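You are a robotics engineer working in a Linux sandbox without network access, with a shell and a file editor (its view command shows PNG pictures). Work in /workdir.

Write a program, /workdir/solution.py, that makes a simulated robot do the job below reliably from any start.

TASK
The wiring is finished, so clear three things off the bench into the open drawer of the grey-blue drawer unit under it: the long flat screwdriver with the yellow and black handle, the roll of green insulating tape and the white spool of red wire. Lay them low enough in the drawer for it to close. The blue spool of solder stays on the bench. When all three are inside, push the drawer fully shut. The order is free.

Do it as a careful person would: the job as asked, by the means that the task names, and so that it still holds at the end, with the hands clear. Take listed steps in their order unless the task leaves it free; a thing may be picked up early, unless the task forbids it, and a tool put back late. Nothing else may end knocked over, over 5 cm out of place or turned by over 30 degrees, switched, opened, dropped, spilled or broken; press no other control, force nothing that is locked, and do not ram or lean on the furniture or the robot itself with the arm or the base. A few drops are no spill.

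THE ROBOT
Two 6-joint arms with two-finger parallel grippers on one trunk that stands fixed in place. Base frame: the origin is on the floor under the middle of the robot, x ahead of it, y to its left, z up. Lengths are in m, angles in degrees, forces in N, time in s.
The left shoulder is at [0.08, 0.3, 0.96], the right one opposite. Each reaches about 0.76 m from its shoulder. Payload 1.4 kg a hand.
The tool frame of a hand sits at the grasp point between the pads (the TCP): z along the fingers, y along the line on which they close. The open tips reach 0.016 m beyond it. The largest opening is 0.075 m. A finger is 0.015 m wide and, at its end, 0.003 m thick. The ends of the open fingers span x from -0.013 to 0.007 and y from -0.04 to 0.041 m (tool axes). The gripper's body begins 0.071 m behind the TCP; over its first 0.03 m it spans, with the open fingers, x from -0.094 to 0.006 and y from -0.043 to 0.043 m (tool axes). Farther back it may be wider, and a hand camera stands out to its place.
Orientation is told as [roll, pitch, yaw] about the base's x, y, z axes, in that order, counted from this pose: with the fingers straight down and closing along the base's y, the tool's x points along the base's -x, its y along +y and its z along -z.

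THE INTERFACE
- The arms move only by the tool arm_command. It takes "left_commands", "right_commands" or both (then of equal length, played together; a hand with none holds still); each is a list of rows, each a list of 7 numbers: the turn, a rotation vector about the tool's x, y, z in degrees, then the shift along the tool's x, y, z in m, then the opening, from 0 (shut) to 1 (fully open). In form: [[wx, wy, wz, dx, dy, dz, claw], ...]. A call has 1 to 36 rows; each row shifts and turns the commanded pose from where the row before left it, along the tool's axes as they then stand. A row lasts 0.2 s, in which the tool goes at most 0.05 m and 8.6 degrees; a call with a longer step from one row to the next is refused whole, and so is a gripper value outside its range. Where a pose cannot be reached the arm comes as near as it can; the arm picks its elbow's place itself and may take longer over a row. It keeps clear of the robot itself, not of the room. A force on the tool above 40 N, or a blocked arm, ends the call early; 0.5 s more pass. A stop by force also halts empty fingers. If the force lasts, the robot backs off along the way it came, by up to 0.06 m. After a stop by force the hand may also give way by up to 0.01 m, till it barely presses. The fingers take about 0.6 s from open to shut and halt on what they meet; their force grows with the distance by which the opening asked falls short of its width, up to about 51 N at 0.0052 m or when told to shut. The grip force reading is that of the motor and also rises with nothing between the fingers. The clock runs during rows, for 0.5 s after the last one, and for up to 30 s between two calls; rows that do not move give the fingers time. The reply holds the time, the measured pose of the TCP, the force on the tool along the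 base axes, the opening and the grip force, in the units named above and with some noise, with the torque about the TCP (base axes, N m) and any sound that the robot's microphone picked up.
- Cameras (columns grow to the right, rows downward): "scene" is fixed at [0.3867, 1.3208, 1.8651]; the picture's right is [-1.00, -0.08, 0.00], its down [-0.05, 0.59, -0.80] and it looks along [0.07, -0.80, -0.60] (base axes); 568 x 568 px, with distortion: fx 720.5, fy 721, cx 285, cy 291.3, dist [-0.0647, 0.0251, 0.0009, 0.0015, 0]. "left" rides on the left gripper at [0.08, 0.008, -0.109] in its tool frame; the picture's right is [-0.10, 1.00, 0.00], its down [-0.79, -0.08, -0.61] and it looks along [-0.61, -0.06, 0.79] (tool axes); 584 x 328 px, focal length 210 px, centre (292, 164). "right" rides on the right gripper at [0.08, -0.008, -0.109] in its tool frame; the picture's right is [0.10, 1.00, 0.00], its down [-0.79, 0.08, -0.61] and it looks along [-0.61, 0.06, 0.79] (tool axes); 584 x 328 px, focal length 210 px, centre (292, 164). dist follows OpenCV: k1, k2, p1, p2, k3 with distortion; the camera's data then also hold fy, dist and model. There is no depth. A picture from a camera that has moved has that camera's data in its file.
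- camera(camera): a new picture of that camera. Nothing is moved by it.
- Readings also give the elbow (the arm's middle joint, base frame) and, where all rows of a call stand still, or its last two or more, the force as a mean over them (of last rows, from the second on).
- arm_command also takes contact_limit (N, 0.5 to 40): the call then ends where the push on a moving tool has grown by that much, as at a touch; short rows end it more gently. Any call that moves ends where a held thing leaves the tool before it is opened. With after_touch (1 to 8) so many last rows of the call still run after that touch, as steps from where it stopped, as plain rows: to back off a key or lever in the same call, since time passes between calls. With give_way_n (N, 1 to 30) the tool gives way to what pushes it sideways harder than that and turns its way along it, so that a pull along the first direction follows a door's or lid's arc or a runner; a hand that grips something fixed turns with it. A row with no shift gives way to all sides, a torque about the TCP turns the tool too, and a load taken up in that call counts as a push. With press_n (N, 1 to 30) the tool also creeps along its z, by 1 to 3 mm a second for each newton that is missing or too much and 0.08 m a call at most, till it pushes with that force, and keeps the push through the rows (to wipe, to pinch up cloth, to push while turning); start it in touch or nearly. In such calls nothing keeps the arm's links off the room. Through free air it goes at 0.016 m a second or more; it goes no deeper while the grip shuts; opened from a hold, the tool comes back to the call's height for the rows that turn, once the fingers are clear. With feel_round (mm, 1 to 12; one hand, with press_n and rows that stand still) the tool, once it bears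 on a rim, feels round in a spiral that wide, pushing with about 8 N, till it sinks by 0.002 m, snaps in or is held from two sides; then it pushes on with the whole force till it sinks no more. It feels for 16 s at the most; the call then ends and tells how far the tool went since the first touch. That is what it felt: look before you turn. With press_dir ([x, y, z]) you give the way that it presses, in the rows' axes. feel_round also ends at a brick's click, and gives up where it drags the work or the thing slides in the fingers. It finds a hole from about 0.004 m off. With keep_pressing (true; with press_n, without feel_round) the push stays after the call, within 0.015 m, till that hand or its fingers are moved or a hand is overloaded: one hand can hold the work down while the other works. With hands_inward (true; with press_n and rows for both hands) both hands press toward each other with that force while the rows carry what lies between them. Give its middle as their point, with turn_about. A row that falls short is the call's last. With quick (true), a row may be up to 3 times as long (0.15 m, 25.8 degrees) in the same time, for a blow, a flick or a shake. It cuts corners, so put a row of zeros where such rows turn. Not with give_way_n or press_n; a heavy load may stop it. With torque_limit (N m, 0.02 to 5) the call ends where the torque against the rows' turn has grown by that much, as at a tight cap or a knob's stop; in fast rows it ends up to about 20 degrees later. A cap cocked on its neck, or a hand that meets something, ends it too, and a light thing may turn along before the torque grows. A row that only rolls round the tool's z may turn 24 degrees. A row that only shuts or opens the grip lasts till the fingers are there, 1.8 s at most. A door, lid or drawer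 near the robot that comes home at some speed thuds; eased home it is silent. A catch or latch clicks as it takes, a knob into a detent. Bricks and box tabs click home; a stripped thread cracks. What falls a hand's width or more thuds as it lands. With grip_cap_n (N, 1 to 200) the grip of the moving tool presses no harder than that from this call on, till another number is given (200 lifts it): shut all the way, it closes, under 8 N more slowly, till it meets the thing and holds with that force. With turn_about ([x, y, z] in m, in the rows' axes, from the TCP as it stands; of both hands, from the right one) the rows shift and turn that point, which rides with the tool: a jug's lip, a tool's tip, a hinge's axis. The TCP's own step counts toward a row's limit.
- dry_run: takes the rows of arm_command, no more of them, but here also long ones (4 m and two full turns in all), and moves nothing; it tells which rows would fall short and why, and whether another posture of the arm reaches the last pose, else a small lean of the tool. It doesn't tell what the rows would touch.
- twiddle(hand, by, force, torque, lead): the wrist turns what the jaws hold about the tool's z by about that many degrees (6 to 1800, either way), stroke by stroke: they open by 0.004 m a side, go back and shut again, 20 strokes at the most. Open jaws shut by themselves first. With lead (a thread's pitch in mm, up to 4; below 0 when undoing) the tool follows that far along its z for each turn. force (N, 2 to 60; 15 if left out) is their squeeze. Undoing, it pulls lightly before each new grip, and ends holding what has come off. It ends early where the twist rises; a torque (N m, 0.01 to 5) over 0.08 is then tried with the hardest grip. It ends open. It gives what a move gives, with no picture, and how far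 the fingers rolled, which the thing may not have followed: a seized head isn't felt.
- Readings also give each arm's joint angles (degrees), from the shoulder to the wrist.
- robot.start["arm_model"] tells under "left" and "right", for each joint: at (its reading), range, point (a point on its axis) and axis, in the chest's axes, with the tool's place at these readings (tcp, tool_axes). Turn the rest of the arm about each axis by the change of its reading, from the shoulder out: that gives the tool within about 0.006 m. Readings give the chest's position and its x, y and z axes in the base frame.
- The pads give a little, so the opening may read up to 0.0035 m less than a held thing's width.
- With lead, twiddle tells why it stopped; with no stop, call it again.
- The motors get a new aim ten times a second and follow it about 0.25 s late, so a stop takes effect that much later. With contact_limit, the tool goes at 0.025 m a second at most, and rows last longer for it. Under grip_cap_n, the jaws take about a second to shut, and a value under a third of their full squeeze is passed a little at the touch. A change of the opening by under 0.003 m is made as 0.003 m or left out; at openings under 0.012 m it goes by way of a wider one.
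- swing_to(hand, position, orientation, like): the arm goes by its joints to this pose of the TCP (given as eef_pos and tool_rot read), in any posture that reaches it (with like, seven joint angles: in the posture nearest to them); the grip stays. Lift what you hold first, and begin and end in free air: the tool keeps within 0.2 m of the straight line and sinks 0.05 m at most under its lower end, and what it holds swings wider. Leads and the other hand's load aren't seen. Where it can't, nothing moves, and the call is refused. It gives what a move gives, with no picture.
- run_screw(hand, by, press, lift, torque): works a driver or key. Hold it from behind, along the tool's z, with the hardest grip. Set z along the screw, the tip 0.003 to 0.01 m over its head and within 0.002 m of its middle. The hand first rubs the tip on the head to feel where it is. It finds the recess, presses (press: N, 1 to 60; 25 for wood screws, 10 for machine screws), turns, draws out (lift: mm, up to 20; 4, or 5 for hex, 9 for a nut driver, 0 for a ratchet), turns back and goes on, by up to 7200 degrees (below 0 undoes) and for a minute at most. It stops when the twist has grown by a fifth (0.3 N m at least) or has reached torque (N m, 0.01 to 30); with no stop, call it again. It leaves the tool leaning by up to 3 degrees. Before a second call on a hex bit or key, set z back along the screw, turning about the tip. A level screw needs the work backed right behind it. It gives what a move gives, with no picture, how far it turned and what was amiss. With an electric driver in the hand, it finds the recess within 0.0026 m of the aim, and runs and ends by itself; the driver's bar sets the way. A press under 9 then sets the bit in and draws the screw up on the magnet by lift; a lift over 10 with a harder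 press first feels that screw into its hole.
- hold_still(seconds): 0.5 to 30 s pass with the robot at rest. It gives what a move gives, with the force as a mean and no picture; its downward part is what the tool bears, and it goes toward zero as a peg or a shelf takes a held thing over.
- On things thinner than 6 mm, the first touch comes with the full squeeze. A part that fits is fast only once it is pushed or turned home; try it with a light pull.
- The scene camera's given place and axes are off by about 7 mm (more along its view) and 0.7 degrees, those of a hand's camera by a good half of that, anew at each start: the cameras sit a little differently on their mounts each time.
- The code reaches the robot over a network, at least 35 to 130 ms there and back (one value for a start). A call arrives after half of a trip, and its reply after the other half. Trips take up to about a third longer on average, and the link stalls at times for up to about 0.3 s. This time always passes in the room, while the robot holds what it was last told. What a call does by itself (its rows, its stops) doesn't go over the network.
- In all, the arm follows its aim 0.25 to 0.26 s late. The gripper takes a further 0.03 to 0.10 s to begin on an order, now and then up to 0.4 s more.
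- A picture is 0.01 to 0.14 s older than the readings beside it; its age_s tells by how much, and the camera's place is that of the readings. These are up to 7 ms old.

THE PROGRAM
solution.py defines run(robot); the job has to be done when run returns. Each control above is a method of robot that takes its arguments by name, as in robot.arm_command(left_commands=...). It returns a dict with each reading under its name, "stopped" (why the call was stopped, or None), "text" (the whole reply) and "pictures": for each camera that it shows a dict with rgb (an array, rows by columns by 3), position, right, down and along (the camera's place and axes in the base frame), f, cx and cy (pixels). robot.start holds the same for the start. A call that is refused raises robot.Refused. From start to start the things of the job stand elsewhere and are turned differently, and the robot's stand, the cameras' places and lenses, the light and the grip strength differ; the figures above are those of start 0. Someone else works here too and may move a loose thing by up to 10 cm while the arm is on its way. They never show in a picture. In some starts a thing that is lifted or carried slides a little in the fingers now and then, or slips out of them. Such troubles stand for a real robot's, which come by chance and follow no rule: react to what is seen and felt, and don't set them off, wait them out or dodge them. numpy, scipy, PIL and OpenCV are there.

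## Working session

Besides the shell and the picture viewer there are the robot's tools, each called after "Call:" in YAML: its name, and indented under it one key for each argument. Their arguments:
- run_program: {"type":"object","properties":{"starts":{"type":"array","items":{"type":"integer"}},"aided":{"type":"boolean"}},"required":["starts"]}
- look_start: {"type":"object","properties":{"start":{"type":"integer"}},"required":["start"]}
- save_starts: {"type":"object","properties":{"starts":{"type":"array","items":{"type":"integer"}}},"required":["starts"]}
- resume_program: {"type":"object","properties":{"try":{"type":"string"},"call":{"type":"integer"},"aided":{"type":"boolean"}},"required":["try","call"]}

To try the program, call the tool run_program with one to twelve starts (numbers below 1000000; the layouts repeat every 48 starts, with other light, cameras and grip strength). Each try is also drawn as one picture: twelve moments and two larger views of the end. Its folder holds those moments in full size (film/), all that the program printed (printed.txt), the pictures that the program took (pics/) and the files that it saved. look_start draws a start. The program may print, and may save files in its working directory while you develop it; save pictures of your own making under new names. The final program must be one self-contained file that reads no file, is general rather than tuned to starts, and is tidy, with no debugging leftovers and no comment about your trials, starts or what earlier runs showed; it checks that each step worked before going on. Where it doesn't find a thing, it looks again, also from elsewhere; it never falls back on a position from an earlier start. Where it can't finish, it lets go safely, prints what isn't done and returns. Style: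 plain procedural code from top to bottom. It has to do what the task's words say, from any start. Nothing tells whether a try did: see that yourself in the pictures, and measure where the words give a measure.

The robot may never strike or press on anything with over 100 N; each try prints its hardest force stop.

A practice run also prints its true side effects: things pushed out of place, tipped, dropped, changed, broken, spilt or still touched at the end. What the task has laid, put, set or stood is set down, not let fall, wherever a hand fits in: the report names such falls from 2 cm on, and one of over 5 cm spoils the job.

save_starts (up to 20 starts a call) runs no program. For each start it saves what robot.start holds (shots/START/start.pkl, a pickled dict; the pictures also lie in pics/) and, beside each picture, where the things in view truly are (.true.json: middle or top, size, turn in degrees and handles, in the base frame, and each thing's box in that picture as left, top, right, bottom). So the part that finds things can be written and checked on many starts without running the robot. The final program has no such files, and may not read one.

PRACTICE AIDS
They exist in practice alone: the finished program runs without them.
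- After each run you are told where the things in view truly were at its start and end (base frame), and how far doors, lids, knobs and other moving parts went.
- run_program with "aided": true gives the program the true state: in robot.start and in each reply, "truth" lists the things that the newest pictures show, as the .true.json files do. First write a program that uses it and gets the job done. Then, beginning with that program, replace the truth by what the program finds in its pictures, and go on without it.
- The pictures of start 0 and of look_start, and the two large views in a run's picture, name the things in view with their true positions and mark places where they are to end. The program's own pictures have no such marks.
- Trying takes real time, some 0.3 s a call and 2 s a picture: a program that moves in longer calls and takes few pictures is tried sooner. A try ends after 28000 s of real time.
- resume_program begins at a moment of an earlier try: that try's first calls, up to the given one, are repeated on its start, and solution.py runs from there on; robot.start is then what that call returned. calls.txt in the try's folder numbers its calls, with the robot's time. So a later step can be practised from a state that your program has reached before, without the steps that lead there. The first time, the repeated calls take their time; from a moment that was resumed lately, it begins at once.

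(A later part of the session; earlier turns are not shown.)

```bash
cd /workdir && sed -n 1,420p main_v3.py
```

```text
"""Clears the screwdriver, the tape and the spool of wire into the open drawer and pushes the drawer shut.

The furniture and the things are found by fitting their outlines to the pictures. Each move is picked from a grid of
candidates by its clearance and the arm's reach, and is corrected by the hand's camera on the way.

A pose of a hand is (x, y, z, heading, bank, tilt); tilt leans the fingers toward the heading, bank to the side.
A state of a thing is (x, y, z of its support, yaw, and the camera's own error in tip about x and y).
Lengths are in m and angles in degrees.
"""
import itertools
from collections import Counter

import cv2
import numpy as np
from scipy.spatial.transform import Rotation as Rot

UP = np.array([0, 0, 1.])
UPWARD = np.array([0, 0, 1, 0, 0, 0])

# The robot. Boxes are (low corner, high corner).
SIDE = {'left': 1, 'right': -1}
UPPER_ARM, FOREARM, WRIST_LINK, HAND_LENGTH, HAND_OFFSET = .264, .2523, .0738, .1665, .0435
FINGERS_DOWN = np.diag([-1., 1, -1])
FULL_OPENING = .075
CAMERA = np.array([.08, 0, -.109])
FINGER_SECTIONS = [(.016, -.006, .0007, .0027), (-.012, -.029, .0013, .0085),
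                   (-.045, -.07, .002, .027), (-.066, -.09, .002, .028)]
TRUNK = [((-.075, -.44, .78), (.174, .44, .85)), ((-.09, -.09, 0), (.09, .09, .8))]

# The furniture, in the bench's frame: the origin lies on the ground under the open drawer's handle, x points inward.
BENCH_Z, FLOOR_Z, TRAVEL = .85, .503, .25
UNIT_BELOW = ((.290, -.211, .05), (.75, .211, .575))
UNIT_ABOVE = ((.288, -.211, .575), (.75, .211, .695))
DRAWER_FLOOR = ((.070, -.1655, .495), (.476, .1655, FLOOR_Z))
DRAWER_WALLS = [((.057, -.178, .495), (.476, -.1655, .546)), ((.057, .1655, .495), (.476, .178, .546)),
                ((.057, -.178, .495), (.070, .178, .546))]
DRAWER_FRONT = ((.0405, -.206, .469), (.057, .206, .572))
HANDLE = ((-.006, -.085, .513), (.041, .085, .527))
HANDLE_ABOVE = ((.244, -.085, .619), (.29, .085, .633))
BENCH_TOP = ((.245, -.331, .829), (.92, 1.20, BENCH_Z))
BACK_OF_BENCH = ((.56, -.331, BENCH_Z), (.92, 1.20, .90))
FURNITURE = [(UNIT_BELOW, 'blue'), *((box, 'pale') for box in [DRAWER_FLOOR] + DRAWER_WALLS),
             (DRAWER_FRONT, 'blue'), (UNIT_ABOVE, 'blue'), (BENCH_TOP, 'wood')]

# The things, in each form in which they can lie. A part is a colour and (place along the axis, radius) pairs.
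FORMS = {'tape': ['tape', 'tape on edge'], 'spool': ['spool', 'spool on edge'], 'screwdriver': ['screwdriver']}
FLAT = ('tape', 'spool')
PARTS = {
    'tape': [('green', (0, .031), (.0195, .031)), ('card', (.0195, .0215))],
    'spool': [('white', (0, .0305), (.002, .0305)), ('red', (.002, .024), (.026, .024)),
              ('white', (.026, .0305), (.028, .0305)), ('steel', (.028, .008))],
    'screwdriver': [('yellow', (-.043, .008), (-.041, .0146), (-.029, .0163)),
                    ('black', (-.029, .0163), (.009, .016), (.035, .0123)),
                    ('yellow', (.035, .0123), (.055, .0136), (.060, .009)),
                    ('steel', (.060, .0032), (.151, .0032)), ('black', (.151, .0035), (.167, .003))],
    'tape on edge': [('card', (-.0097, .0215)), ('green', (-.0097, .031), (.0097, .031)), ('card', (.0097, .0215))],
    'spool on edge': [('steel', (-.014, .008)), ('white', (-.014, .0305), (-.012, .0305)),
                      ('red', (-.012, .024), (.012, .024)),
                      ('white', (.012, .0305), (.014, .0305)), ('steel', (.014, .008))]}
HEIGHT = {'tape': .019, 'spool': .028, 'screwdriver': .031}
WIDTH = {'tape': .062, 'spool': .061, 'screwdriver': .032, 'tape on edge': .019, 'spool on edge': .028}
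SHAFT_WIDTH, HANDLE_HOLD = .0064, (.012, .019)
COLOURS = dict(ground=(95, 95, 92), wood=(225, 190, 158), blue=(68, 82, 100), pale=(155, 155, 158),
               green=(60, 140, 65), card=(205, 180, 145), red=(90, 28, 28), white=(210, 210, 210),
               yellow=(232, 202, 75), black=(58, 58, 60), steel=(125, 120, 120))
HUE_AND_SATURATION = {'tape': (105, 150, .35), 'spool': (-14, 11, .42), 'screwdriver': (42, 68, .38)}

# How they are handled.
OPENING = {name: min(width + .024, FULL_OPENING) for name, width in WIDTH.items()}
GRIP_N = {'tape': 25, 'spool': 25, 'screwdriver': 35}
CORNERS = {'tape': (.15, .104, FLOOR_Z), 'spool': (.15, -.104, FLOOR_Z)}
PRESS_SPOTS = {'tape': [(.027, 0), (.036, 0), (0, .026), (0, -.026)],
               'spool': [(.032, 0), (.004, 0), (-.01, 0), (-.021, 0)],
               'screwdriver': [(.018, .015), (.008, .015), (.008, .04)]}
SEARCH_SPOTS = [(.4, .06, BENCH_Z), (.4, .34, BENCH_Z), (.4, -.2, BENCH_Z), (.18, -.08, FLOOR_Z), (.18, .08, FLOOR_Z)]
BOWS = [-.6, -.45, -.32, -.22, -.14, -.07, 0, .07, .14, .22, .32, .45]
CARRY_Z, HOVER, GOOD_GRASP, GOOD_PLAN = .925, .08, .008, .021
ROUNDS, RETRIES, RETAKES = 40, 6, 4


# Geometry

def wrap(angle):
    return (angle + 180) % 360 - 180


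def turn(yaw):
    return Rot.from_rotvec(np.outer(yaw, UP), degrees=True).as_matrix().reshape(np.shape(yaw) + (3, 3))


def grid(*values):
    """All combinations of the values, one in each row."""
    return np.stack(np.meshgrid(*values, indexing='ij'), -1).reshape(-1, len(values)).astype(float)


def line(a, b, count):
    return np.linspace(a, b, count, axis=-2)


def axes(pose):
    """The tool's axes, as columns, at each pose."""
    angles = (pose[..., 3:] * [1, 1, -1]).reshape(-1, 3)
    return Rot.from_euler('ZXY', angles, degrees=True).as_matrix().reshape(pose.shape[:-1] + (3, 3)) @ FINGERS_DOWN


def raised(pose, height):
    return pose + height * UPWARD


def backed(pose, distance):
    """The pose, drawn back along the fingers."""
    return np.concatenate([pose[..., :3] - distance * axes(pose)[..., 2], pose[..., 3:]], -1)


def hovering(grasp):
    return raised(backed(grasp, HOVER), .02)


def aloft(pose):
    """The pose, raised above the bench if it is lower."""
    return raised(pose, np.maximum(CARRY_Z - pose[..., 2:3], 0))


def level_step(yaw, distance):
    """The change of pose that goes so far in a level direction."""
    return np.r_[distance * turn(yaw)[:, 0], 0, 0, 0]


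def shoulder(hand):
    """The point about which an arm swings."""
    return np.array([.06, .3 * SIDE[hand], .96])


def bearing(hand, spot):
    """Direction and distance of a spot from a shoulder, seen from above."""
    x, y = np.moveaxis(spot[..., :2] - shoulder(hand)[:2], -1, 0)
    return np.degrees(np.arctan2(y, x)), np.hypot(x, y)


def to_room(bench, points):
    return bench[:3] + points @ turn(bench[3]).T


def to_bench(bench, points):
    return (points - bench[:3]) @ turn(bench[3])


def box_points(low, high):
    """Points along the edges of a box."""
    corners = np.array(list(itertools.product(*zip(low, high))))
    return np.vstack([np.linspace(a, b, 40) for a, b in itertools.combinations(corners, 2) if (a != b).sum() == 1])


def rings(*profile):
    """Points on circles round the z axis, one for each (z, radius)."""
    a = np.linspace(0, 2 * np.pi, 48, endpoint=False)
    return np.vstack([np.c_[r * np.cos(a), r * np.sin(a), z + 0 * a] for z, r in profile])


def lying(name, points):
    """Points round the z axis, laid as the thing lies on its support. Unless it is flat, its axis goes along x."""
    if name in FLAT:
        return points
    dip, height = (1.5, .0165) if name == 'screwdriver' else (0, .031)
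    return points[:, [2, 0, 1]] @ Rot.from_euler('y', -dip, degrees=True).as_matrix() + height * UP


def thing(name):
    """The thing of which this name is a form."""
    return name.split()[0]


def stored(state):
    return state[2] < (BENCH_Z + FLOOR_Z) / 2


def shifted(name, a, b):
    """How far apart two states of a thing are, its turn counted in where it matters."""
    return np.linalg.norm((a - b)[:2]) + (0 if name in FLAT else .001 * abs(wrap(a[3] - b[3])))


# Seeing

def tones(rgb):
    """Lightness (played down), red against green and green against blue, all on a log scale."""
    return np.log(np.asarray(rgb, np.float32) + 25) @ np.float32([[.1, 1, 0], [.1, -1, 1], [.1, 0, -1]])


def prepare(picture, pivot=None):
    """A brightened, undistorted view. The camera's error is taken as a tip about the pivot, or else about itself."""
    rgb = cv2.convertScaleAbs(picture['rgb'], alpha=np.clip(190 / (np.percentile(picture['rgb'], 97) + 1), 1, 3))
    f, centre = np.array([picture['f'], picture.get('fy', picture['f'])]), np.array([picture['cx'], picture['cy']])
    if 'dist' in picture:
        matrix = np.array([[f[0], 0, centre[0]], [0, f[1], centre[1]], [0, 0, 1]])
        rgb = cv2.undistort(rgb, matrix, np.array(picture['dist']))
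    position = np.array(picture['position'])
    return dict(rgb=rgb, tones=cv2.GaussianBlur(tones(rgb), (0, 0), .7), hidden=np.zeros(rgb.shape[:2], np.uint8),
                f=f, centre=centre, axes=np.array([picture['right'], picture['down'], picture['along']]),
                position=position, fixed=pivot is None, pivot=position if pivot is None else pivot)


def project(view, points):
    """Pixels and depths of points."""
    local = (points - view['position']) @ view['axes'].T
    return view['centre'] + view['f'] * local[..., :2] / np.maximum(local[..., 2:], 1e-3), local[..., 2]


def on_plane(view, pixels, z):
    """The points at this height that show at these pixels."""
    ray = np.insert((pixels - view['centre']) / view['f'], 2, 1, 1) @ view['axes']
    return view['position'] + ray * (z - view['position'][2]) / np.minimum(ray[:, 2:], -1e-3)


def sample(image, pixels):
    pixels = np.float32(pixels)
    return cv2.remap(image, pixels[..., 0], pixels[..., 1], cv2.INTER_LINEAR, borderMode=cv2.BORDER_REPLICATE)


def shown(view, points, state):
    """Pixels and depths of a model's points when it is in this state."""
    tip = Rot.from_rotvec([state[4], state[5], 0], degrees=True).as_matrix()
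    return project(view, (points @ turn(state[3]).T + state[:3] - view['pivot']) @ tip + view['pivot'])


def outline(view, parts, state, ground):
    """Visible points on the outlines of convex parts (the farthest first), their normals and the change of tone."""
    height, width = view['hidden'].shape
    labels, pieces = np.zeros((height, width), np.uint8), [np.zeros((0, 8))]
    for label, (points, _) in enumerate(parts, 1):
        pixels, depth = shown(view, points, state)
        points, pixels, depth = points[depth > .04], pixels[depth > .04], depth[depth > .04]
        if len(points) < 3:
            continue
        hull = cv2.convexHull(np.float32(pixels), returnPoints=False)[:, 0]
        cv2.fillConvexPoly(labels, np.int32(pixels[hull] * 8), label, shift=3)
        following = np.roll(hull, -1)
        side = pixels[following] - pixels[hull]
        length = np.linalg.norm(side, axis=1) + 1e-9
        marks = np.arange(.5, length.sum() - .5, np.clip(length.sum() / 60, 2, 8))
        spot = np.interp(marks, np.r_[0, length.cumsum()], np.arange(len(hull) + 1))
        k, share = spot.astype(int), spot[:, None] % 1
        near, far = (1 - share) / depth[hull[k], None], share / depth[following[k], None]
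        pieces.append(np.c_[(points[hull[k]] * near + points[following[k]] * far) / (near + far),
                            pixels[hull[k]] + share * side[k],
                            side[k, ::-1] * [1, -1] / length[k, None], label + 0 * k])
    rows = np.vstack(pieces)
    rows = rows[((rows[:, 3:5] > 3) & (rows[:, 3:5] < [width - 4, height - 4])).all(1)]
    points, pixels, normals, label = rows[:, :3], rows[:, 3:5], rows[:, 5:7], rows[:, 7]
    inner, outer = (tuple(np.int32(pixels + way * normals + .5).T[::-1]) for way in (-1, 2))
    palette = tones([COLOURS[ground]] + [COLOURS[colour] for _, colour in parts])
    change = palette[labels[inner]] - palette[labels[outer]]
    keep = (labels[inner] == label) & (labels[outer] < label) & change.any(1) & (view['hidden'][outer] == 0)
    return points[keep], normals[keep], change[keep]


def edges(view, pixels, normals, change, span):
    """How far along each normal the expected change of tone lies, and how clear it is (0 to 1)."""
    steps = np.arange(-span - 1, span + 1.1, .5)
    probes = pixels[:, None] + steps[:, None] * normals[:, None]
    profile = np.einsum('nkc,nc->nk', sample(view['tones'], probes), change / (change ** 2).sum(1, keepdims=True))
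    fall = np.maximum(profile[:, :-4] - profile[:, 4:], 0) * (sample(view['hidden'], probes[:, 2:-2]) == 0)
    steps = steps[2:-2]
    best = (fall * np.exp(-.5 * (steps / span) ** 2)).argmax(1)
    weight = fall ** 4 * (abs(steps - steps[best, None]) <= 1) + 1e-12 * (steps == 0)
    return (weight * steps).sum(1) / weight.sum(1), np.minimum(fall[np.arange(len(best)), best] / .35, 1)


def fit(view, parts, guess, spread, ground, spans):
    """Moves a model onto the picture's edges. Gives its state, the share of outline found and the outline's size."""
    state, guess, spread = np.array(guess, float), np.array(guess, float), np.array(spread)
    for span in spans:
        points, normals, change = outline(view, parts, state, ground)
        if len(points) < 12:
            return state, 0, 0
        pixels = shown(view, points, state)[0]
        shift, clear = edges(view, pixels, normals, change, span)
        for _ in range(4):
            now = shown(view, points, state)[0]
            miss = ((now - pixels) * normals).sum(1) - shift
            slope = np.stack([((shown(view, points, state + step)[0] - now) * normals).sum(1) * 100
                              for step in np.diag(spread) / 100], 1)
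            weight = clear ** 2 / (1 + (miss / (.3 * span)) ** 2) * min(1, 60 / len(points))
            state -= spread * np.linalg.solve(slope.T @ (slope * weight[:, None]) + np.eye(6),
                                              slope.T @ (miss * weight) + (state - guess) / spread)
    return state, np.mean(clear * (abs(miss) < .6 * span)), len(points)


def fingers(width, sections):
    """The corners of both fingers in the tool's frame. A section is (z, x of the back, y of both faces)."""
    return [np.array([[x, side * (width / 2 + y), z] for z, back, *ys in sections for x in (back, .007) for y in ys])
            for side in (1, -1)]


def mount_error(picture, pose, width):
    """How far a hand's camera is off its given place (tool axes), judged by the fingertips, and how sure that is."""
    tips = [(points @ axes(pose).T, 'black') for points in fingers(width, FINGER_SECTIONS[:2])]
    spread = [.003, .003, .003, .001, .001, .001]
    state, found, _ = fit(prepare(picture), tips, [*pose[:3], 0, 0, 0], spread, 'wood', (12, 8, 5, 3, 2))
    return (state - pose)[:3] @ axes(pose), found * (1 if width > .05 else .9)


def hand_view(picture, pose, width, mount):
    """The view from a hand's camera, with its place corrected and the gripper masked out."""
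    view = prepare(picture, pose[:3])
    view['position'] = view['position'] - axes(pose) @ mount
    for points in fingers(width, FINGER_SECTIONS) + [box_points((-.094, -.045, -.085), (.007, .045, -.064))]:
        pixels = project(view, points @ axes(pose).T + pose[:3])[0]
        cv2.fillConvexPoly(view['hidden'], cv2.convexHull(np.int32(pixels)), 1)
    view['hidden'] = cv2.dilate(view['hidden'], np.ones((7, 7)))
    return view


def rough_furniture(views):
    """The furniture's likeliest state in each of 14 lanes, from pairs of a bright point and a darker one beside it."""
    pairs = [[(.28, y, BENCH_Z), (.19, y, BENCH_Z)] for y in (-.29, -.22, .25, .35, .45)]
    pairs += [[(x, -.295, BENCH_Z), (x, -.385, BENCH_Z)] for x in (.28, .36, .44, .52)]
    pairs += [[(.28, y, BENCH_Z), (.29, y, .67)] for y in (-.14, 0, .14)]
    pairs += [[(.12, y, .53), (.0, y, .53)] for y in (-.12, .12)]
    pairs += [[(x, .13 * side, .53), (x, .23 * side, .53)] for x in (.11, .18) for side in (1, -1)]
    shifts = grid(np.arange(-.42, .41, .02), np.arange(.05, .55, .02), [0])[:, [1, 0, 2]]
    yaws = np.arange(-69, 70, 3)
    scores = np.zeros((len(shifts), len(yaws)))
    for view, (k, yaw) in itertools.product(views, enumerate(yaws)):
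        pixels, depth = project(view, shifts[:, None] + np.reshape(pairs, (-1, 3)) @ turn(yaw).T)
        inside = (pixels > 0).all(2) & (pixels < view['hidden'].shape[::-1]).all(2)
        seen = inside & (depth > .05) & (sample(view['hidden'], pixels) == 0)
        tone = sample(view['tones'], pixels) @ [3, 1, 1]
        scores[:, k] += ((np.clip(tone[:, ::2] - tone[:, 1::2], -1, .7) - .25) * seen[:, ::2] * seen[:, 1::2]).sum(1)
    states = np.stack(np.broadcast_arrays(*shifts.T[..., None], yaws, 0, 0), -1).reshape(14, -1, 6)
    return states[np.arange(14), scores.reshape(14, -1).argmax(1)]


def fit_furniture(view, guess):
    parts = [(box_points(*box), colour) for box, colour in FURNITURE]
    spread = [.03, .03, .007, 2, .7, .7] if view['fixed'] else [.03, .03, .008, 4, 3, 3]
    return fit(view, parts, guess, spread, 'ground', (20, 14, 10, 7, 5, 3, 2))


def find_furniture(scene, near, wide):
    """The furniture's state, or None. Its place comes from the hands' near views, its turn from the scene camera."""
    guesses = rough_furniture([scene] + near + wide)
    fits = [max((fit_furniture(view, guess) for guess in guesses), key=lambda f: f[1] * f[2]) for view in near]
    middles = np.array([state[:3] + .15 * turn(state[3])[:, 0] for state, _, _ in fits]) * [1, 1, 0]
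    weights = np.array([(found * count) ** 2 * (found > .55) for _, found, count in fits])
    weights *= np.linalg.norm(middles - middles[weights.argmax()], axis=1) < .06
    if not weights.any():
        return None
    middle, yaw = np.average(middles, 0, weights), np.average([state[3] for state, _, _ in fits], 0, weights)
    state, found, _ = fit_furniture(scene, np.r_[middle - .15 * turn(yaw)[:, 0], yaw, 0, 0])
    if found > .35 and abs(state[3] - yaw) < 8:
        yaw = state[3]
    return np.r_[middle - .15 * turn(yaw)[:, 0], yaw, 0, 0]


def patches(view, name, bench, level):
    """The places on the bench or in the drawer that show the thing's telling colour, the largest first."""
    blurred = np.float32(cv2.GaussianBlur(view['rgb'], (0, 0), .7))
    hue, saturation, value = cv2.split(cv2.cvtColor(blurred, cv2.COLOR_RGB2HSV))
    low, high, least = HUE_AND_SATURATION[thing(name)]
    mask = ((hue - low) % 360 < high - low) & (saturation > least) & (saturation * value > 22)
    _, _, stats, middles = cv2.connectedComponentsWithStats(np.uint8(mask))
    order = [k for k in np.argsort(-stats[:, 4]) if k > 0 and stats[k, 4] >= 3]
    spots = on_plane(view, middles[order], level + (.014 if name in FORMS else .04))
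    large = stats[order, 4] * (project(view, spots)[1] / view['f'][0]) ** 2 > 2e-5
    near, far = ((.17, -.40), (.64, .56)) if level == BENCH_Z else ((0, -.23), (.4, .23))
    local = to_bench(bench, spots)[:, :2]
    return spots[large & (local > near).all(1) & (local < far).all(1)][:6]


def guesses_at(view, name, spot, before):
    """The ways (x, y, yaw) in which a thing may lie if its telling colour shows at a spot."""
    if name in FLAT:
        away = (spot - view['position'])[:2]
        return [np.r_[spot[:2] + away / np.linalg.norm(away) * (.018 if name == 'spool' else 0), 0]]
    if name != 'screwdriver':
        return [np.r_[spot[:2], yaw] for yaw in range(0, 180, 20)]
    yaws = np.arange(0, 360, 6)
    spokes = project(view, spot + turn(yaws)[:, None, :, 0] * np.linspace(.025, .06, 8)[:, None])[0]
    darkest = yaws[(sample(view['tones'], spokes)[..., 0] + sample(view['hidden'], spokes)).sum(1).argmin()]
    ways = [(darkest, -.038), (darkest - 180, .047)] + ([] if before is None else [(before[3], .047)])
    return [np.r_[spot[:2] - along * turn(yaw)[:2, 0], yaw] for yaw, along in ways]


def locate(view, name, bench, level, before=None):
    """The state of a thing that lies on the bench or in the drawer (as level says), and how well it matches."""
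    guesses = [] if before is None else [before[[0, 1, 3]]]
    guesses += [guess for spot in patches(view, name, bench, level) for guess in guesses_at(view, name, spot, before)]
    parts = [(lying(name, rings(*profile)), colour) for colour, *profile in PARTS[name]]
    spread = [.03, .03, .004 if name == 'screwdriver' else .007, 15, 3, 3]
    if view['fixed']:
        spread = [.03, .03, .001, 15, .01, .01]
    best = None, 0
    for x, y, yaw in guesses:
        to_camera = view['position'] - [x, y, level]
        order = 1 if name in FLAT or to_camera @ turn(yaw)[:, 0] >= 0 else -1
        scale = view['f'][0] / np.linalg.norm(to_camera)
        spans = np.geomspace(np.clip(.012 * scale, 4, 14), np.clip(.0022 * scale, 2, 4), 6).round()
        ground = 'wood' if level == BENCH_Z else 'pale'
        state, found, count = fit(view, parts[::order], [x, y, level, yaw, 0, 0], spread, ground, spans)
        found *= min(count / 50, 1)
        if before is not None and name not in FLAT and abs(wrap(state[3] - before[3])) > 135:
            if name == 'screwdriver':
                found *= .75
            else:
                state[3] = wrap(state[3] + 180)
        if found > best[1]:
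            best = state, found
    return best


# Clearance. Moving bodies are sets of balls (x, y, z, radius), standing ones are upright blocks.

def arm(hand, pose, straightest=34):
    """Room left in the joints at each pose (degrees, below 0 when out of reach) and balls round wrist and forearm."""
    x, y, z = np.moveaxis(axes(pose), -1, 0)
    hub = pose[..., :3] - HAND_LENGTH * z - HAND_OFFSET * x
    span = hub - shoulder(hand)
    out = span * [1, 1, 0] / np.linalg.norm(span[..., :2], axis=-1, keepdims=True)
    pitch = np.arctan2((z * out).sum(-1), -z[..., 2])[..., None]
    motor = out * np.cos(pitch) + UP * np.sin(pitch)
```

```bash
cd /workdir && sed -n 420,780p main_v3.py
```

```text
    motor = out * np.cos(pitch) + UP * np.sin(pitch)
    wrist = hub - WRIST_LINK * (out * np.sin(pitch) - UP * np.cos(pitch))
    r, h = ((wrist - shoulder(hand)) * out).sum(-1) - .02, wrist[..., 2] - shoulder(hand)[2]
    bend = np.arccos(np.clip((r * r + h * h - UPPER_ARM ** 2 - FOREARM ** 2) / (2 * UPPER_ARM * FOREARM), -1, 1))
    lean = np.arctan2(r, h) - np.arctan2(FOREARM * np.sin(bend), UPPER_ARM + FOREARM * np.cos(bend))
    elbow = shoulder(hand) + .02 * out + UPPER_ARM * (np.sin(lean)[..., None] * out + np.cos(lean)[..., None] * UP)
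    roll = np.arctan2((y * motor).sum(-1), -(x * motor).sum(-1))
    swing = np.arctan2(out[..., 1], out[..., 0])
    bend, lean, pitch, roll, swing = np.degrees([bend, lean, pitch[..., 0], roll, swing])
    room = np.min([bend - straightest, 145 - bend, 110 - lean, 110 - abs(roll), 110 - abs(swing),
                   82 - abs(166.25 - pitch - lean - bend)], axis=0)
    middles = [hub + .03 * motor, hub + .063 * motor, (hub + wrist) / 2, *np.linspace(wrist, elbow, 6)]
    return room, np.insert(np.stack(middles, -2), 3, .042, axis=-1)


def gripper(width):
    """Balls in the tool's frame that cover the fingers, the gripper's body and its camera."""
    chains = [np.linspace((-.0435, 0, -.105, .032), (-.0435, 0, -.17, .032), 3),
              np.linspace((0, 0, -.145, .009), (.06, 0, -.125, .009), 3), [(.087, 0, -.118, .024)]]
    for side in (1, -1):
        tip, root, body = side * (width / 2 + .002), side * (width / 2 + .023), side * .028
        chains += [np.linspace((.004, tip, .013, .003), (.002, root, -.06, .006), 5),
                   np.linspace((-.005, tip, .013, .003), (-.085, root, -.06, .006), 5),
                   np.linspace((-.02, root, -.06, .006), (-.06, root, -.06, .006), 2),
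                   np.linspace((-.012, body, -.085, .018), (-.078, body, -.085, .018), 3)]
    return np.vstack(chains)


def carried(pose, balls):
    """Balls that are given in the tool's frame, at each pose."""
    spots = pose[..., None, :3] + balls[..., :3] @ np.swapaxes(axes(pose), -1, -2)
    return np.concatenate([spots, np.broadcast_to(balls[..., 3:], spots.shape[:-1] + (1,))], -1)


def moved(balls, shifts):
    """The balls after each of these shifts."""
    return balls + np.insert(shifts[..., None, :3], 3, 0, -1)


def thing_balls(name, state):
    """Balls that cover a thing in each state. They swell toward the screwdriver's tip, which may droop in the grip."""
    if name == 'screwdriver':
        balls = np.vstack([np.linspace((-.028, 0, .016, .016), (.045, 0, .014, .014), 4),
                           np.linspace((.08, 0, .01, .006), (.164, 0, .022, .022), 5)])
    elif name in FLAT:
        balls = np.insert(rings((HEIGHT[name] / 2, .022))[::6], 3, .0095, axis=1)
    else:
        balls = np.insert(lying(name, rings((0, .031 - WIDTH[name] / 2)))[::6], 3, WIDTH[name] / 2, axis=1)
    return carried(state * [1, 1, 1, 1, 0, 0], balls * [-1, 1, -1, 1])


def block(state, box, rounding=0):
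    """A box that is given in the frame of a state, as (middle, yaw, half sizes, radius of its upright edges)."""
    middle = np.mean(box, 0)
    return np.r_[state[:3] + turn(state[3]) @ middle, state[3], box[1] - middle - [rounding, rounding, 0], rounding]


def thing_blocks(name, state):
    if name == 'screwdriver':
        return [block(state, ((-.044, -.017, 0), (.06, .017, .032)), .005),
                block(state, ((.06, -.004, 0), (.168, .004, .016)))]
    if name in FLAT:
        return [block(state, ((-.031, -.031, 0), (.031, .031, HEIGHT[name])), .031)]
    return [block(state, ((-WIDTH[name] / 2, -.031, 0), (WIDTH[name] / 2, .031, .062)))]


def obstacles(world, but=None, pushed=0):
    """Blocks that the whole hand keeps clear of (the trunk last), and the two tops that the fingertips may touch."""
    bench = world['bench']
    drawer = bench + level_step(bench[3], pushed)
    blocks = [block(bench, box) for box in (UNIT_BELOW, UNIT_ABOVE, HANDLE_ABOVE, BACK_OF_BENCH)]
    blocks += [block(drawer, box) for box in DRAWER_WALLS + [DRAWER_FRONT, HANDLE]]
    blocks += [part for name, state in world['things'].items() if name != but for part in thing_blocks(name, state)]
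    blocks += [block(np.zeros(6), box) for box in TRUNK]
    return blocks, [block(bench, BENCH_TOP), block(drawer, DRAWER_FLOOR)]


def gap(balls, blocks):
    """The least distance from each set of balls to any of the blocks."""
    x, y, z, radius = np.moveaxis(np.float32(balls), -1, 0)
    least = np.full(x.shape, 1, np.float32)
    for cx, cy, cz, yaw, hx, hy, hz, rounding in np.float32(blocks):
        c, s = np.cos(np.radians(yaw)), np.sin(np.radians(yaw))
        u, v, w = abs((x - cx) * c + (y - cy) * s) - hx, abs((y - cy) * c - (x - cx) * s) - hy, abs(z - cz) - hz
        flat = np.hypot(np.maximum(u, 0), np.maximum(v, 0)) + np.minimum(np.maximum(u, v), 0) - rounding
        distance = np.hypot(np.maximum(flat, 0), np.maximum(w, 0)) + np.minimum(np.maximum(flat, w), 0)
        least = np.minimum(least, distance)
    return (least - radius).min(-1)


def clearance(hand, pose, width, blocks, tops, straightest=34):
    """The least gap between arm and room at each pose (-1 out of reach), less an allowance for the hand's lean."""
    room, links = arm(hand, pose, straightest)
    balls = gripper(width)
    lever = np.linalg.norm(balls[:, :3] * [1, 0, 1], axis=1)
    balls[:, 3] += .06 * np.minimum(lever, .15)
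    balls = np.concatenate([carried(pose[room > 0], balls[lever.argsort()]), links[room > 0]], -2)
    result = np.full(room.shape, -1.)
    result[room > 0] = np.minimum(gap(balls, blocks), gap(balls[:, (lever < .05).sum():], tops))
    return result


# Planning

def holding(state, angles, hold):
    """Poses at which the fingers, turned by these angles, stand round a thing. hold: how far along it and how high."""
    pose = np.concatenate([np.broadcast_to(state[..., :3], angles.shape), angles], -1)
    pose[..., :3] += hold[0] * turn(state[..., 3])[..., 0] + hold[1] * UP
    pose[..., :3] -= .006 * np.sin(np.radians(angles[..., 2:])) * turn(angles[..., 0])[..., 0]
    return pose


def grasps(world, hand, name, sense, hold):
    """The best grasp of a thing for each tilt of the fingers, and their scores. sense: the heading from its axis."""
    state, (blocks, tops) = world['things'][name], obstacles(world, name)
    headings = np.arange(-150, 151, 10) if name in FLAT else [wrap(state[3] + sense)]
    banks = np.arange(-40, 41, 5) if name == 'screwdriver' else [0]
    poses = holding(state, grid(headings, banks, np.arange(5, 46, 5)), hold)
    clear = clearance(hand, line(backed(poses, HOVER), poses, 3), OPENING[name], blocks, tops).min(1)
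    if stored(state):
        ascent = line(hovering(poses), aloft(hovering(poses)), 12)
        clear = np.minimum(clear, clearance(hand, ascent, OPENING[name], blocks, tops).min(1))
        clear = np.minimum(clear, gap(moved(thing_balls(name, state), ascent - poses[:, None]), blocks + tops).min(1))
    heading, bank, tilt = poses[:, 3:].T
    score = (np.minimum(clear, .015) + .0004 * np.minimum(arm(hand, poses)[0], 15)
             - .00003 * abs(wrap(heading - bearing(hand, state)[0])) - .00001 * bank ** 2
             - .0012 * np.maximum(abs(bank) - 17, 0) - .0003 * np.maximum(abs(tilt - 22) - 10, 0))
    groups = [np.flatnonzero((tilt == value) & (clear > .002)) for value in np.unique(tilt)]
    best = [group[score[group].argmax()] for group in groups if len(group)]
    return poses[best], score[best]


def way_in(bench, place, gate_x):
    """The four poses by which a hand comes from above the bench's edge down to a place in the drawer."""
    way = np.repeat(place[..., None, :], 4, -2)
    way[..., :2, :3] += (gate_x - to_bench(bench, place[..., :3])[..., None, :1]) * turn(bench[3])[:, 0]
    way[..., 2] += [.403, .093, .041, 0]
    return way


def plan_storing(world, hand, name, sense, hold):
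    """The best grasp of a thing with a matching way into the drawer that leaves room for the others, or None."""
    takes, merits = grasps(world, hand, name, sense, hold)
    if not len(takes):
        return None
    bench, (blocks, tops), long = world['bench'], obstacles(world, name), name == 'screwdriver'
    inside = [thing(other) for other, state in world['things'].items() if stored(state)]
    kept = [thing_blocks(other, np.r_[to_room(bench, np.array(spot)), 0])[0]
            for other, spot in CORNERS.items() if other not in inside + [thing(name)]]

    # Score each place (x, y, heading, bank, tilt) with the grasp that lets the thing come down most nearly level.
    options = grid(np.arange(.12, .225, .015), np.arange(-.12, .121, .02), np.arange(-140, 141, 10),
                   np.arange(-30, 31, 10) if long else [-10, 0, 10], np.arange(0, 46, 5))
    misfit = abs(options[:, 4:] - takes[:, 5])
    pairing = np.where(misfit > (10 if long else 20), -1, merits - (.0008 if long else .0004) * misfit)
    score = pairing.max(1) - (.00005 if long else .0003) * abs(options[:, 3])
    if not long:
        score -= .15 * np.linalg.norm(options[:, :2] - CORNERS[thing(name)][:2], axis=1)
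        score -= .006 * (abs(options[:, 1]) > .11)

    # Keep the best places at which the thing and the hand fit.
    states = np.c_[to_room(bench, np.insert(options[:, :2], 2, FLOOR_Z, 1)), options[:, 2] - sense, 0 * options[:, :2]]
    places = holding(states, options[:, 2:], hold)
    fits = np.full(len(options), -1.)
    k = np.flatnonzero((score > -.5) & (arm(hand, places)[0] > 0))
    fits[k] = gap(thing_balls(name, states[k]), blocks + kept)
    k = k[fits[k] > .004]
    fits[k] = np.minimum(fits[k] + .004, clearance(hand, places[k], OPENING[name], blocks, tops))
    k = k[np.argsort(-(score + np.minimum(fits, .025))[k])[:120]]
    if not len(k):
        return None

    # Add the clearance on the way down to each.
    ways = np.stack([way_in(bench, places[k], x) for x in (.09, .12, .15)], 1)
    top, gate, above, _ = np.moveaxis(ways, 2, 0)
    steps = np.concatenate([line(top, gate, 10), line(gate, above, 4)[:, :, 1:]], 2)
    load = moved(thing_balls(name, states[k])[:, None, None], steps - places[k, None, None])
    passing = np.minimum(clearance(hand, steps, OPENING[name], blocks, tops), gap(load, blocks + tops) + .004).min(2)
    clear = np.minimum(fits[k], passing.max(1))
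    total = score[k] + np.minimum(clear, .025)
    n = total.argmax()
    if clear[n] < .004:
        return None
    paired = pairing[k[n]].argmax()
    return dict(score=total[n], hand=hand, hold=hold, width=WIDTH[name], opening=OPENING[name], grasp=takes[paired],
                merit=merits[paired], way=ways[n, passing[n].argmax()], state=states[k[n]])


def best_storing(world, name):
    """The best plan of either hand for storing a thing, or None."""
    if name in FLAT:
        senses, holds = [0], [(0, .019)]
    elif name == 'screwdriver':
        senses, holds = [0, 180], [HANDLE_HOLD]
    else:
        senses, holds = [90, -90], [(0, .05), (0, .062)]
    plans = [plan_storing(world, hand, name, *grip) for hand, *grip in itertools.product(SIDE, senses, holds)]
    return max(filter(None, plans), key=lambda p: p['score'] + .003 * (p['hand'] == world['busy']), default=None)


def plan_pull(world, name):
    """A way to slide a far thing nearer with the shut fingertips, or None. After a miss the next spot is favoured."""
    state, (blocks, tops), best = world['things'][name], obstacles(world, name), None
    for hand in SIDE:
        toward, distance = bearing(hand, state)
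        across = turn(state[3] + np.copysign(90, wrap(toward - state[3])))[:, 0]
        away_and_aside = turn(toward).T[:2] if name in FLAT else [across, turn(state[3])[:, 0]]
        spots = np.roll(PRESS_SPOTS[name], -world['misses'][name], 0) @ away_and_aside
        spot, side, bank, swerve, length = grid(np.arange(len(spots)), [1, -1], np.arange(30, 76, 3),
                                                np.arange(-75, 76, 15), np.arange(.03, .15, .02)).T
        tips = state[:3] + spots[spot.astype(int)] + HEIGHT[name] * UP
        first = backed(np.c_[tips, toward + 90 * side, -side * bank, 0 * bank], .015)
        shift = -length[:, None] * turn(toward + swerve)[:, :, 0]
        last = first + np.c_[shift, 0 * shift]
        clear = np.minimum(clearance(hand, line(first, last, 3), 0, blocks, tops, 12).min(1) + .01,
                           gap(moved(thing_balls(name, state), line(shift / 4, shift, 4)), blocks).min(1))
        far, ends = bearing(hand, state[:3] + shift)[1], to_bench(world['bench'], state[:3] + shift)
        score = (np.minimum(clear, .02) + .001 * np.minimum(arm(hand, first)[0], 8) - .4 * np.maximum(far, .57)
                 - .05 * length - .0002 * bank - .003 * spot - .0001 * abs(swerve)
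                 - .00001 * abs(first[:, 3] - world['aim'][hand][3]))
        score[(clear < .002) | (ends[:, :2] < [.30, -.27]).any(1) | (far > distance - .015) | (distance < .575)] = -1
        if name == 'screwdriver':
            score[-shift @ across < .85 * length] = -1
        k = score.argmax()
        if score[k] > (best['score'] if best else -1):
            best = dict(score=score[k], hand=hand, first=first[k], last=last[k])
    return best


def awkwardness(hand, states):
    """How hard the screwdriver is to take in each state, by its distance and the least bank that reaches its handle."""
    angles = grid([0, 180], np.arange(-30, 31, 10), [15, 25, 35])
    poses = holding(states[:, None], angles + states[:, None, 3:] * [1, 0, 0], HANDLE_HOLD)
    banks = np.where(arm(hand, poses)[0] > 5, abs(angles[:, 1]), 40).min(1)
    return .0008 * banks + .4 * np.maximum(bearing(hand, states)[1], .57)


def plan_draw(world, name, least_merit):
    """A way to draw and turn the far screwdriver, by its handle or its shaft, to where it is easy to take, or None."""
    bench, state, (blocks, tops), best = world['bench'], world['things'][name], obstacles(world, name), None
    x, y, turned = grid([.32, .35, .38], np.arange(-.2, .5, .04), np.arange(-60, 61, 20)).T
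    overhang = np.maximum(-np.cos(np.radians(state[3] + turned - bench[3])), 0)
    ends = np.c_[to_room(bench, np.c_[x + .04 * overhang, y, BENCH_Z + 0 * x]), state[3] + turned, 0 * x, 0 * x]
    length = np.linalg.norm((ends - state)[:, :3], axis=1)
    body = gap(thing_balls(name, line(state, ends, 9)[:, 1:]), blocks).min(1)
    grips = [(HANDLE_HOLD, WIDTH[name], OPENING[name])] + [((x, .011), SHAFT_WIDTH, .044) for x in (.09, .115, .14)]
    for hand in SIDE:
        gain = awkwardness(hand, state[None]) - awkwardness(hand, ends)
        k = np.flatnonzero((body > .005) & (gain > .008) & (length < .25))
        for sense, (hold, width, opening) in itertools.product((0, 180), grips):
            takes, merits = grasps(world, hand, name, sense, hold)
            if not len(k) or not len(takes) or merits.max() < least_merit:
                continue
            grasp = takes[merits.argmax()]
            lasts = holding(ends[k], grasp[3:] + np.outer(turned[k], [1, 0, 0]), hold)
            clear = clearance(hand, raised(line(grasp, lasts, 6), .01), OPENING[name], blocks, tops).min(1) + .01
            score = (merits.max() + np.minimum(np.minimum(clear, body[k]), .02) - awkwardness(hand, ends[k])
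                     - .04 * length[k] - .00005 * abs(turned[k]) - .05 * hold[0])
            score[clear < .005] = -1
            n = score.argmax()
            if score[n] > (best['score'] if best else -1):
                best = dict(score=score[n], hand=hand, hold=hold, width=width, opening=opening,
                            grasp=grasp, last=lasts[n], state=ends[k[n]])
    return best


def plan_nearer(world, name):
    """A way to bring a thing nearer, by the busy hand if it can, or None. A doubtful grasp is the last resort."""
    if name != 'screwdriver':
        return plan_pull(world, name) if name in FLAT else None
    ways = filter(None, [plan_draw(world, name, -.008), plan_pull(world, name)])
    return max(ways, key=lambda plan: plan['hand'] == world['busy'], default=None) or plan_draw(world, name, -1)


def plan_push(world, hands):
    """Hand and poses for pushing the drawer's front with the shut fingertips, beside its handle, or None."""
    yaw, best = world['bench'][3], None
    options = grid([-.14, .14], [-120, -105, -90, -75, 75, 90, 105, 120],
                   [-12, -6, 0, 15, 30, 45], [0, 15, 30], [45, 55, 65], [0, 15, 30])
    y, heading, first_bank, first_tilt, last_bank, last_tilt = options.T
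    tips = to_room(world['bench'], np.c_[DRAWER_FRONT[0][0] + 0 * y, y, .542 + 0 * y])
    first = backed(np.c_[tips, yaw + heading, -np.sign(heading) * first_bank, first_tilt], .016)
    last = backed(np.c_[tips, yaw + heading, -np.sign(heading) * last_bank, last_tilt], .016) + level_step(yaw, TRAVEL)
    start = first - level_step(yaw, .035)
    for hand in hands:
        clear = clearance(hand, line(aloft(start), start, 9), 0, *obstacles(world)).min(1)
        for share in np.linspace(0, 1, 5):
            blocks, tops = obstacles(world, pushed=share * TRAVEL)
            here = clearance(hand, first + share * (last - first), 0, blocks[-len(TRUNK):], blocks + tops)
            clear = np.minimum(clear, here + .015 * (1 - share))
        room = arm(hand, line(first, last, 5))[0].min(1)
        pointing = (axes(first) + axes(last))[:, :, 2] @ turn(yaw)[:, 0]
        score = np.minimum(clear, .02) + .0007 * np.minimum(room, 15) + .01 * pointing
        k = score.argmax()
        if clear[k] > 0 and score[k] > (best['score'] if best else -1):
            best = dict(score=score[k], hand=hand, start=start[k], first=first[k], last=last[k])
    return best


def plan_look(world, spot):
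    """Hand and pose for a slanting look at a spot on the bench or in the drawer, or None."""
    options = grid(np.arange(-120, 121, 15), [0], [10, 25, 40], [.25, .3, .35, .42, .5])
    poses, distance = np.c_[0 * options[:, :3], options[:, :3]], options[:, 3]
    poses[:, :3] = spot - np.einsum('nij,nj->ni', axes(poses), CAMERA + distance[:, None] * [-.26, 0, .97])
    blocks, tops = obstacles(world)
    clear = [clearance(hand, line(aloft(poses), poses, 5), 0, blocks + tops, tops).min(1) for hand in SIDE]
    scores = np.minimum(clear, .035) - .03 * distance
    which, k = np.unravel_index(scores.argmax(), scores.shape)
    return (list(SIDE)[which], poses[k]) if scores.max() > 0 else None


def route(world, hand, goal, load=None):
    """A curve from the hand's aim to a pose, within reach and clear of the room. A load stays over bench and drawer."""
    start, share = world['aim'][hand], np.linspace(0, 1, 17)[:, None]
    bows = grid(BOWS, BOWS, [0, .06, .14], [-.5, 0, .5])
    middles = (start + goal) / 2 + np.c_[bows[:, :3], bows[:, 3:] * (goal - start)[3:]]
    paths = (1 - share) ** 2 * start + 2 * share * (1 - share) * middles[:, None] + share ** 2 * goal
    room = arm(hand, paths)[0]
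    length = np.linalg.norm(np.diff(paths[..., :3], axis=1), axis=2).sum(1)
    cost = length + .02 * abs(bows[:, 3]) + .1 * bows[:, 2] + (np.maximum(14 - room, 0) ** 2).mean(1) / 100
    if load is not None:
        x, y, _ = np.moveaxis(to_bench(world['bench'], paths[..., :3]), -1, 0)
        cost += np.mean(~((x > .28) & (y > -.29) | (x > .085) & (abs(y) < .135)), 1)
    k = np.argsort(cost)[:200]
    blocks, tops = obstacles(world)
    clear = np.where(room[k] > 0, clearance(hand, paths[k], FULL_OPENING, blocks + tops, tops), .02)
    if load is not None:
        clear = np.minimum(clear, gap(carried(paths[k], load), blocks + tops))
    return paths[k[np.argmin(cost[k] + (np.maximum(.035 - clear, 0) ** 2).mean(1) * 4000)], 1:]


# Moving

def reading(world, hand):
    """The hand's measured pose."""
    rotation = Rot.from_euler('xyz', world['reply'][hand + '_tool_rot'], degrees=True)
    return np.r_[world['reply'][hand + '_eef_pos'], rotation.as_euler('ZXY', degrees=True) * [1, 1, -1]]


def lag(world, hand):
    """How far the hand rests short of its aim (x, y, z)."""
    return (world['aim'][hand] - reading(world, hand))[:3]


def move(robot, world, hand, path, opening=None, step=.03, **options):
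    """Moves the hand's aim to a pose or through several, by so much a row. False if it was stopped or fell short."""
    if opening is not None:
        world['claw'][hand] = opening / FULL_OPENING
    path = np.vstack([world['aim'][hand], path])
    legs = np.diff(path, axis=0)
    effort = np.maximum(np.linalg.norm(legs[:, :3], axis=1) / step, abs(legs[:, 3:]).sum(1) / 7 + 1e-6)
    effort = np.r_[0, effort.cumsum()]
    marks = np.linspace(0, effort[-1], int(effort[-1]) + 2)
    poses = np.stack([np.interp(marks, effort, column) for column in path.T], 1)
    frames = axes(poses)
    turns = Rot.from_matrix(frames[:-1].transpose(0, 2, 1) @ frames[1:]).as_rotvec(degrees=True)
    shifts = np.einsum('nij,ni->nj', frames[:-1], np.diff(poses[:, :3], axis=0))
    rows = np.c_[turns, shifts, np.full(len(turns), world['claw'][hand])]
    for k in range(0, len(rows), 36):
        try:
            world['reply'] = robot.arm_command(**{hand + '_commands': rows[k:k + 36].tolist()}, **options)
```

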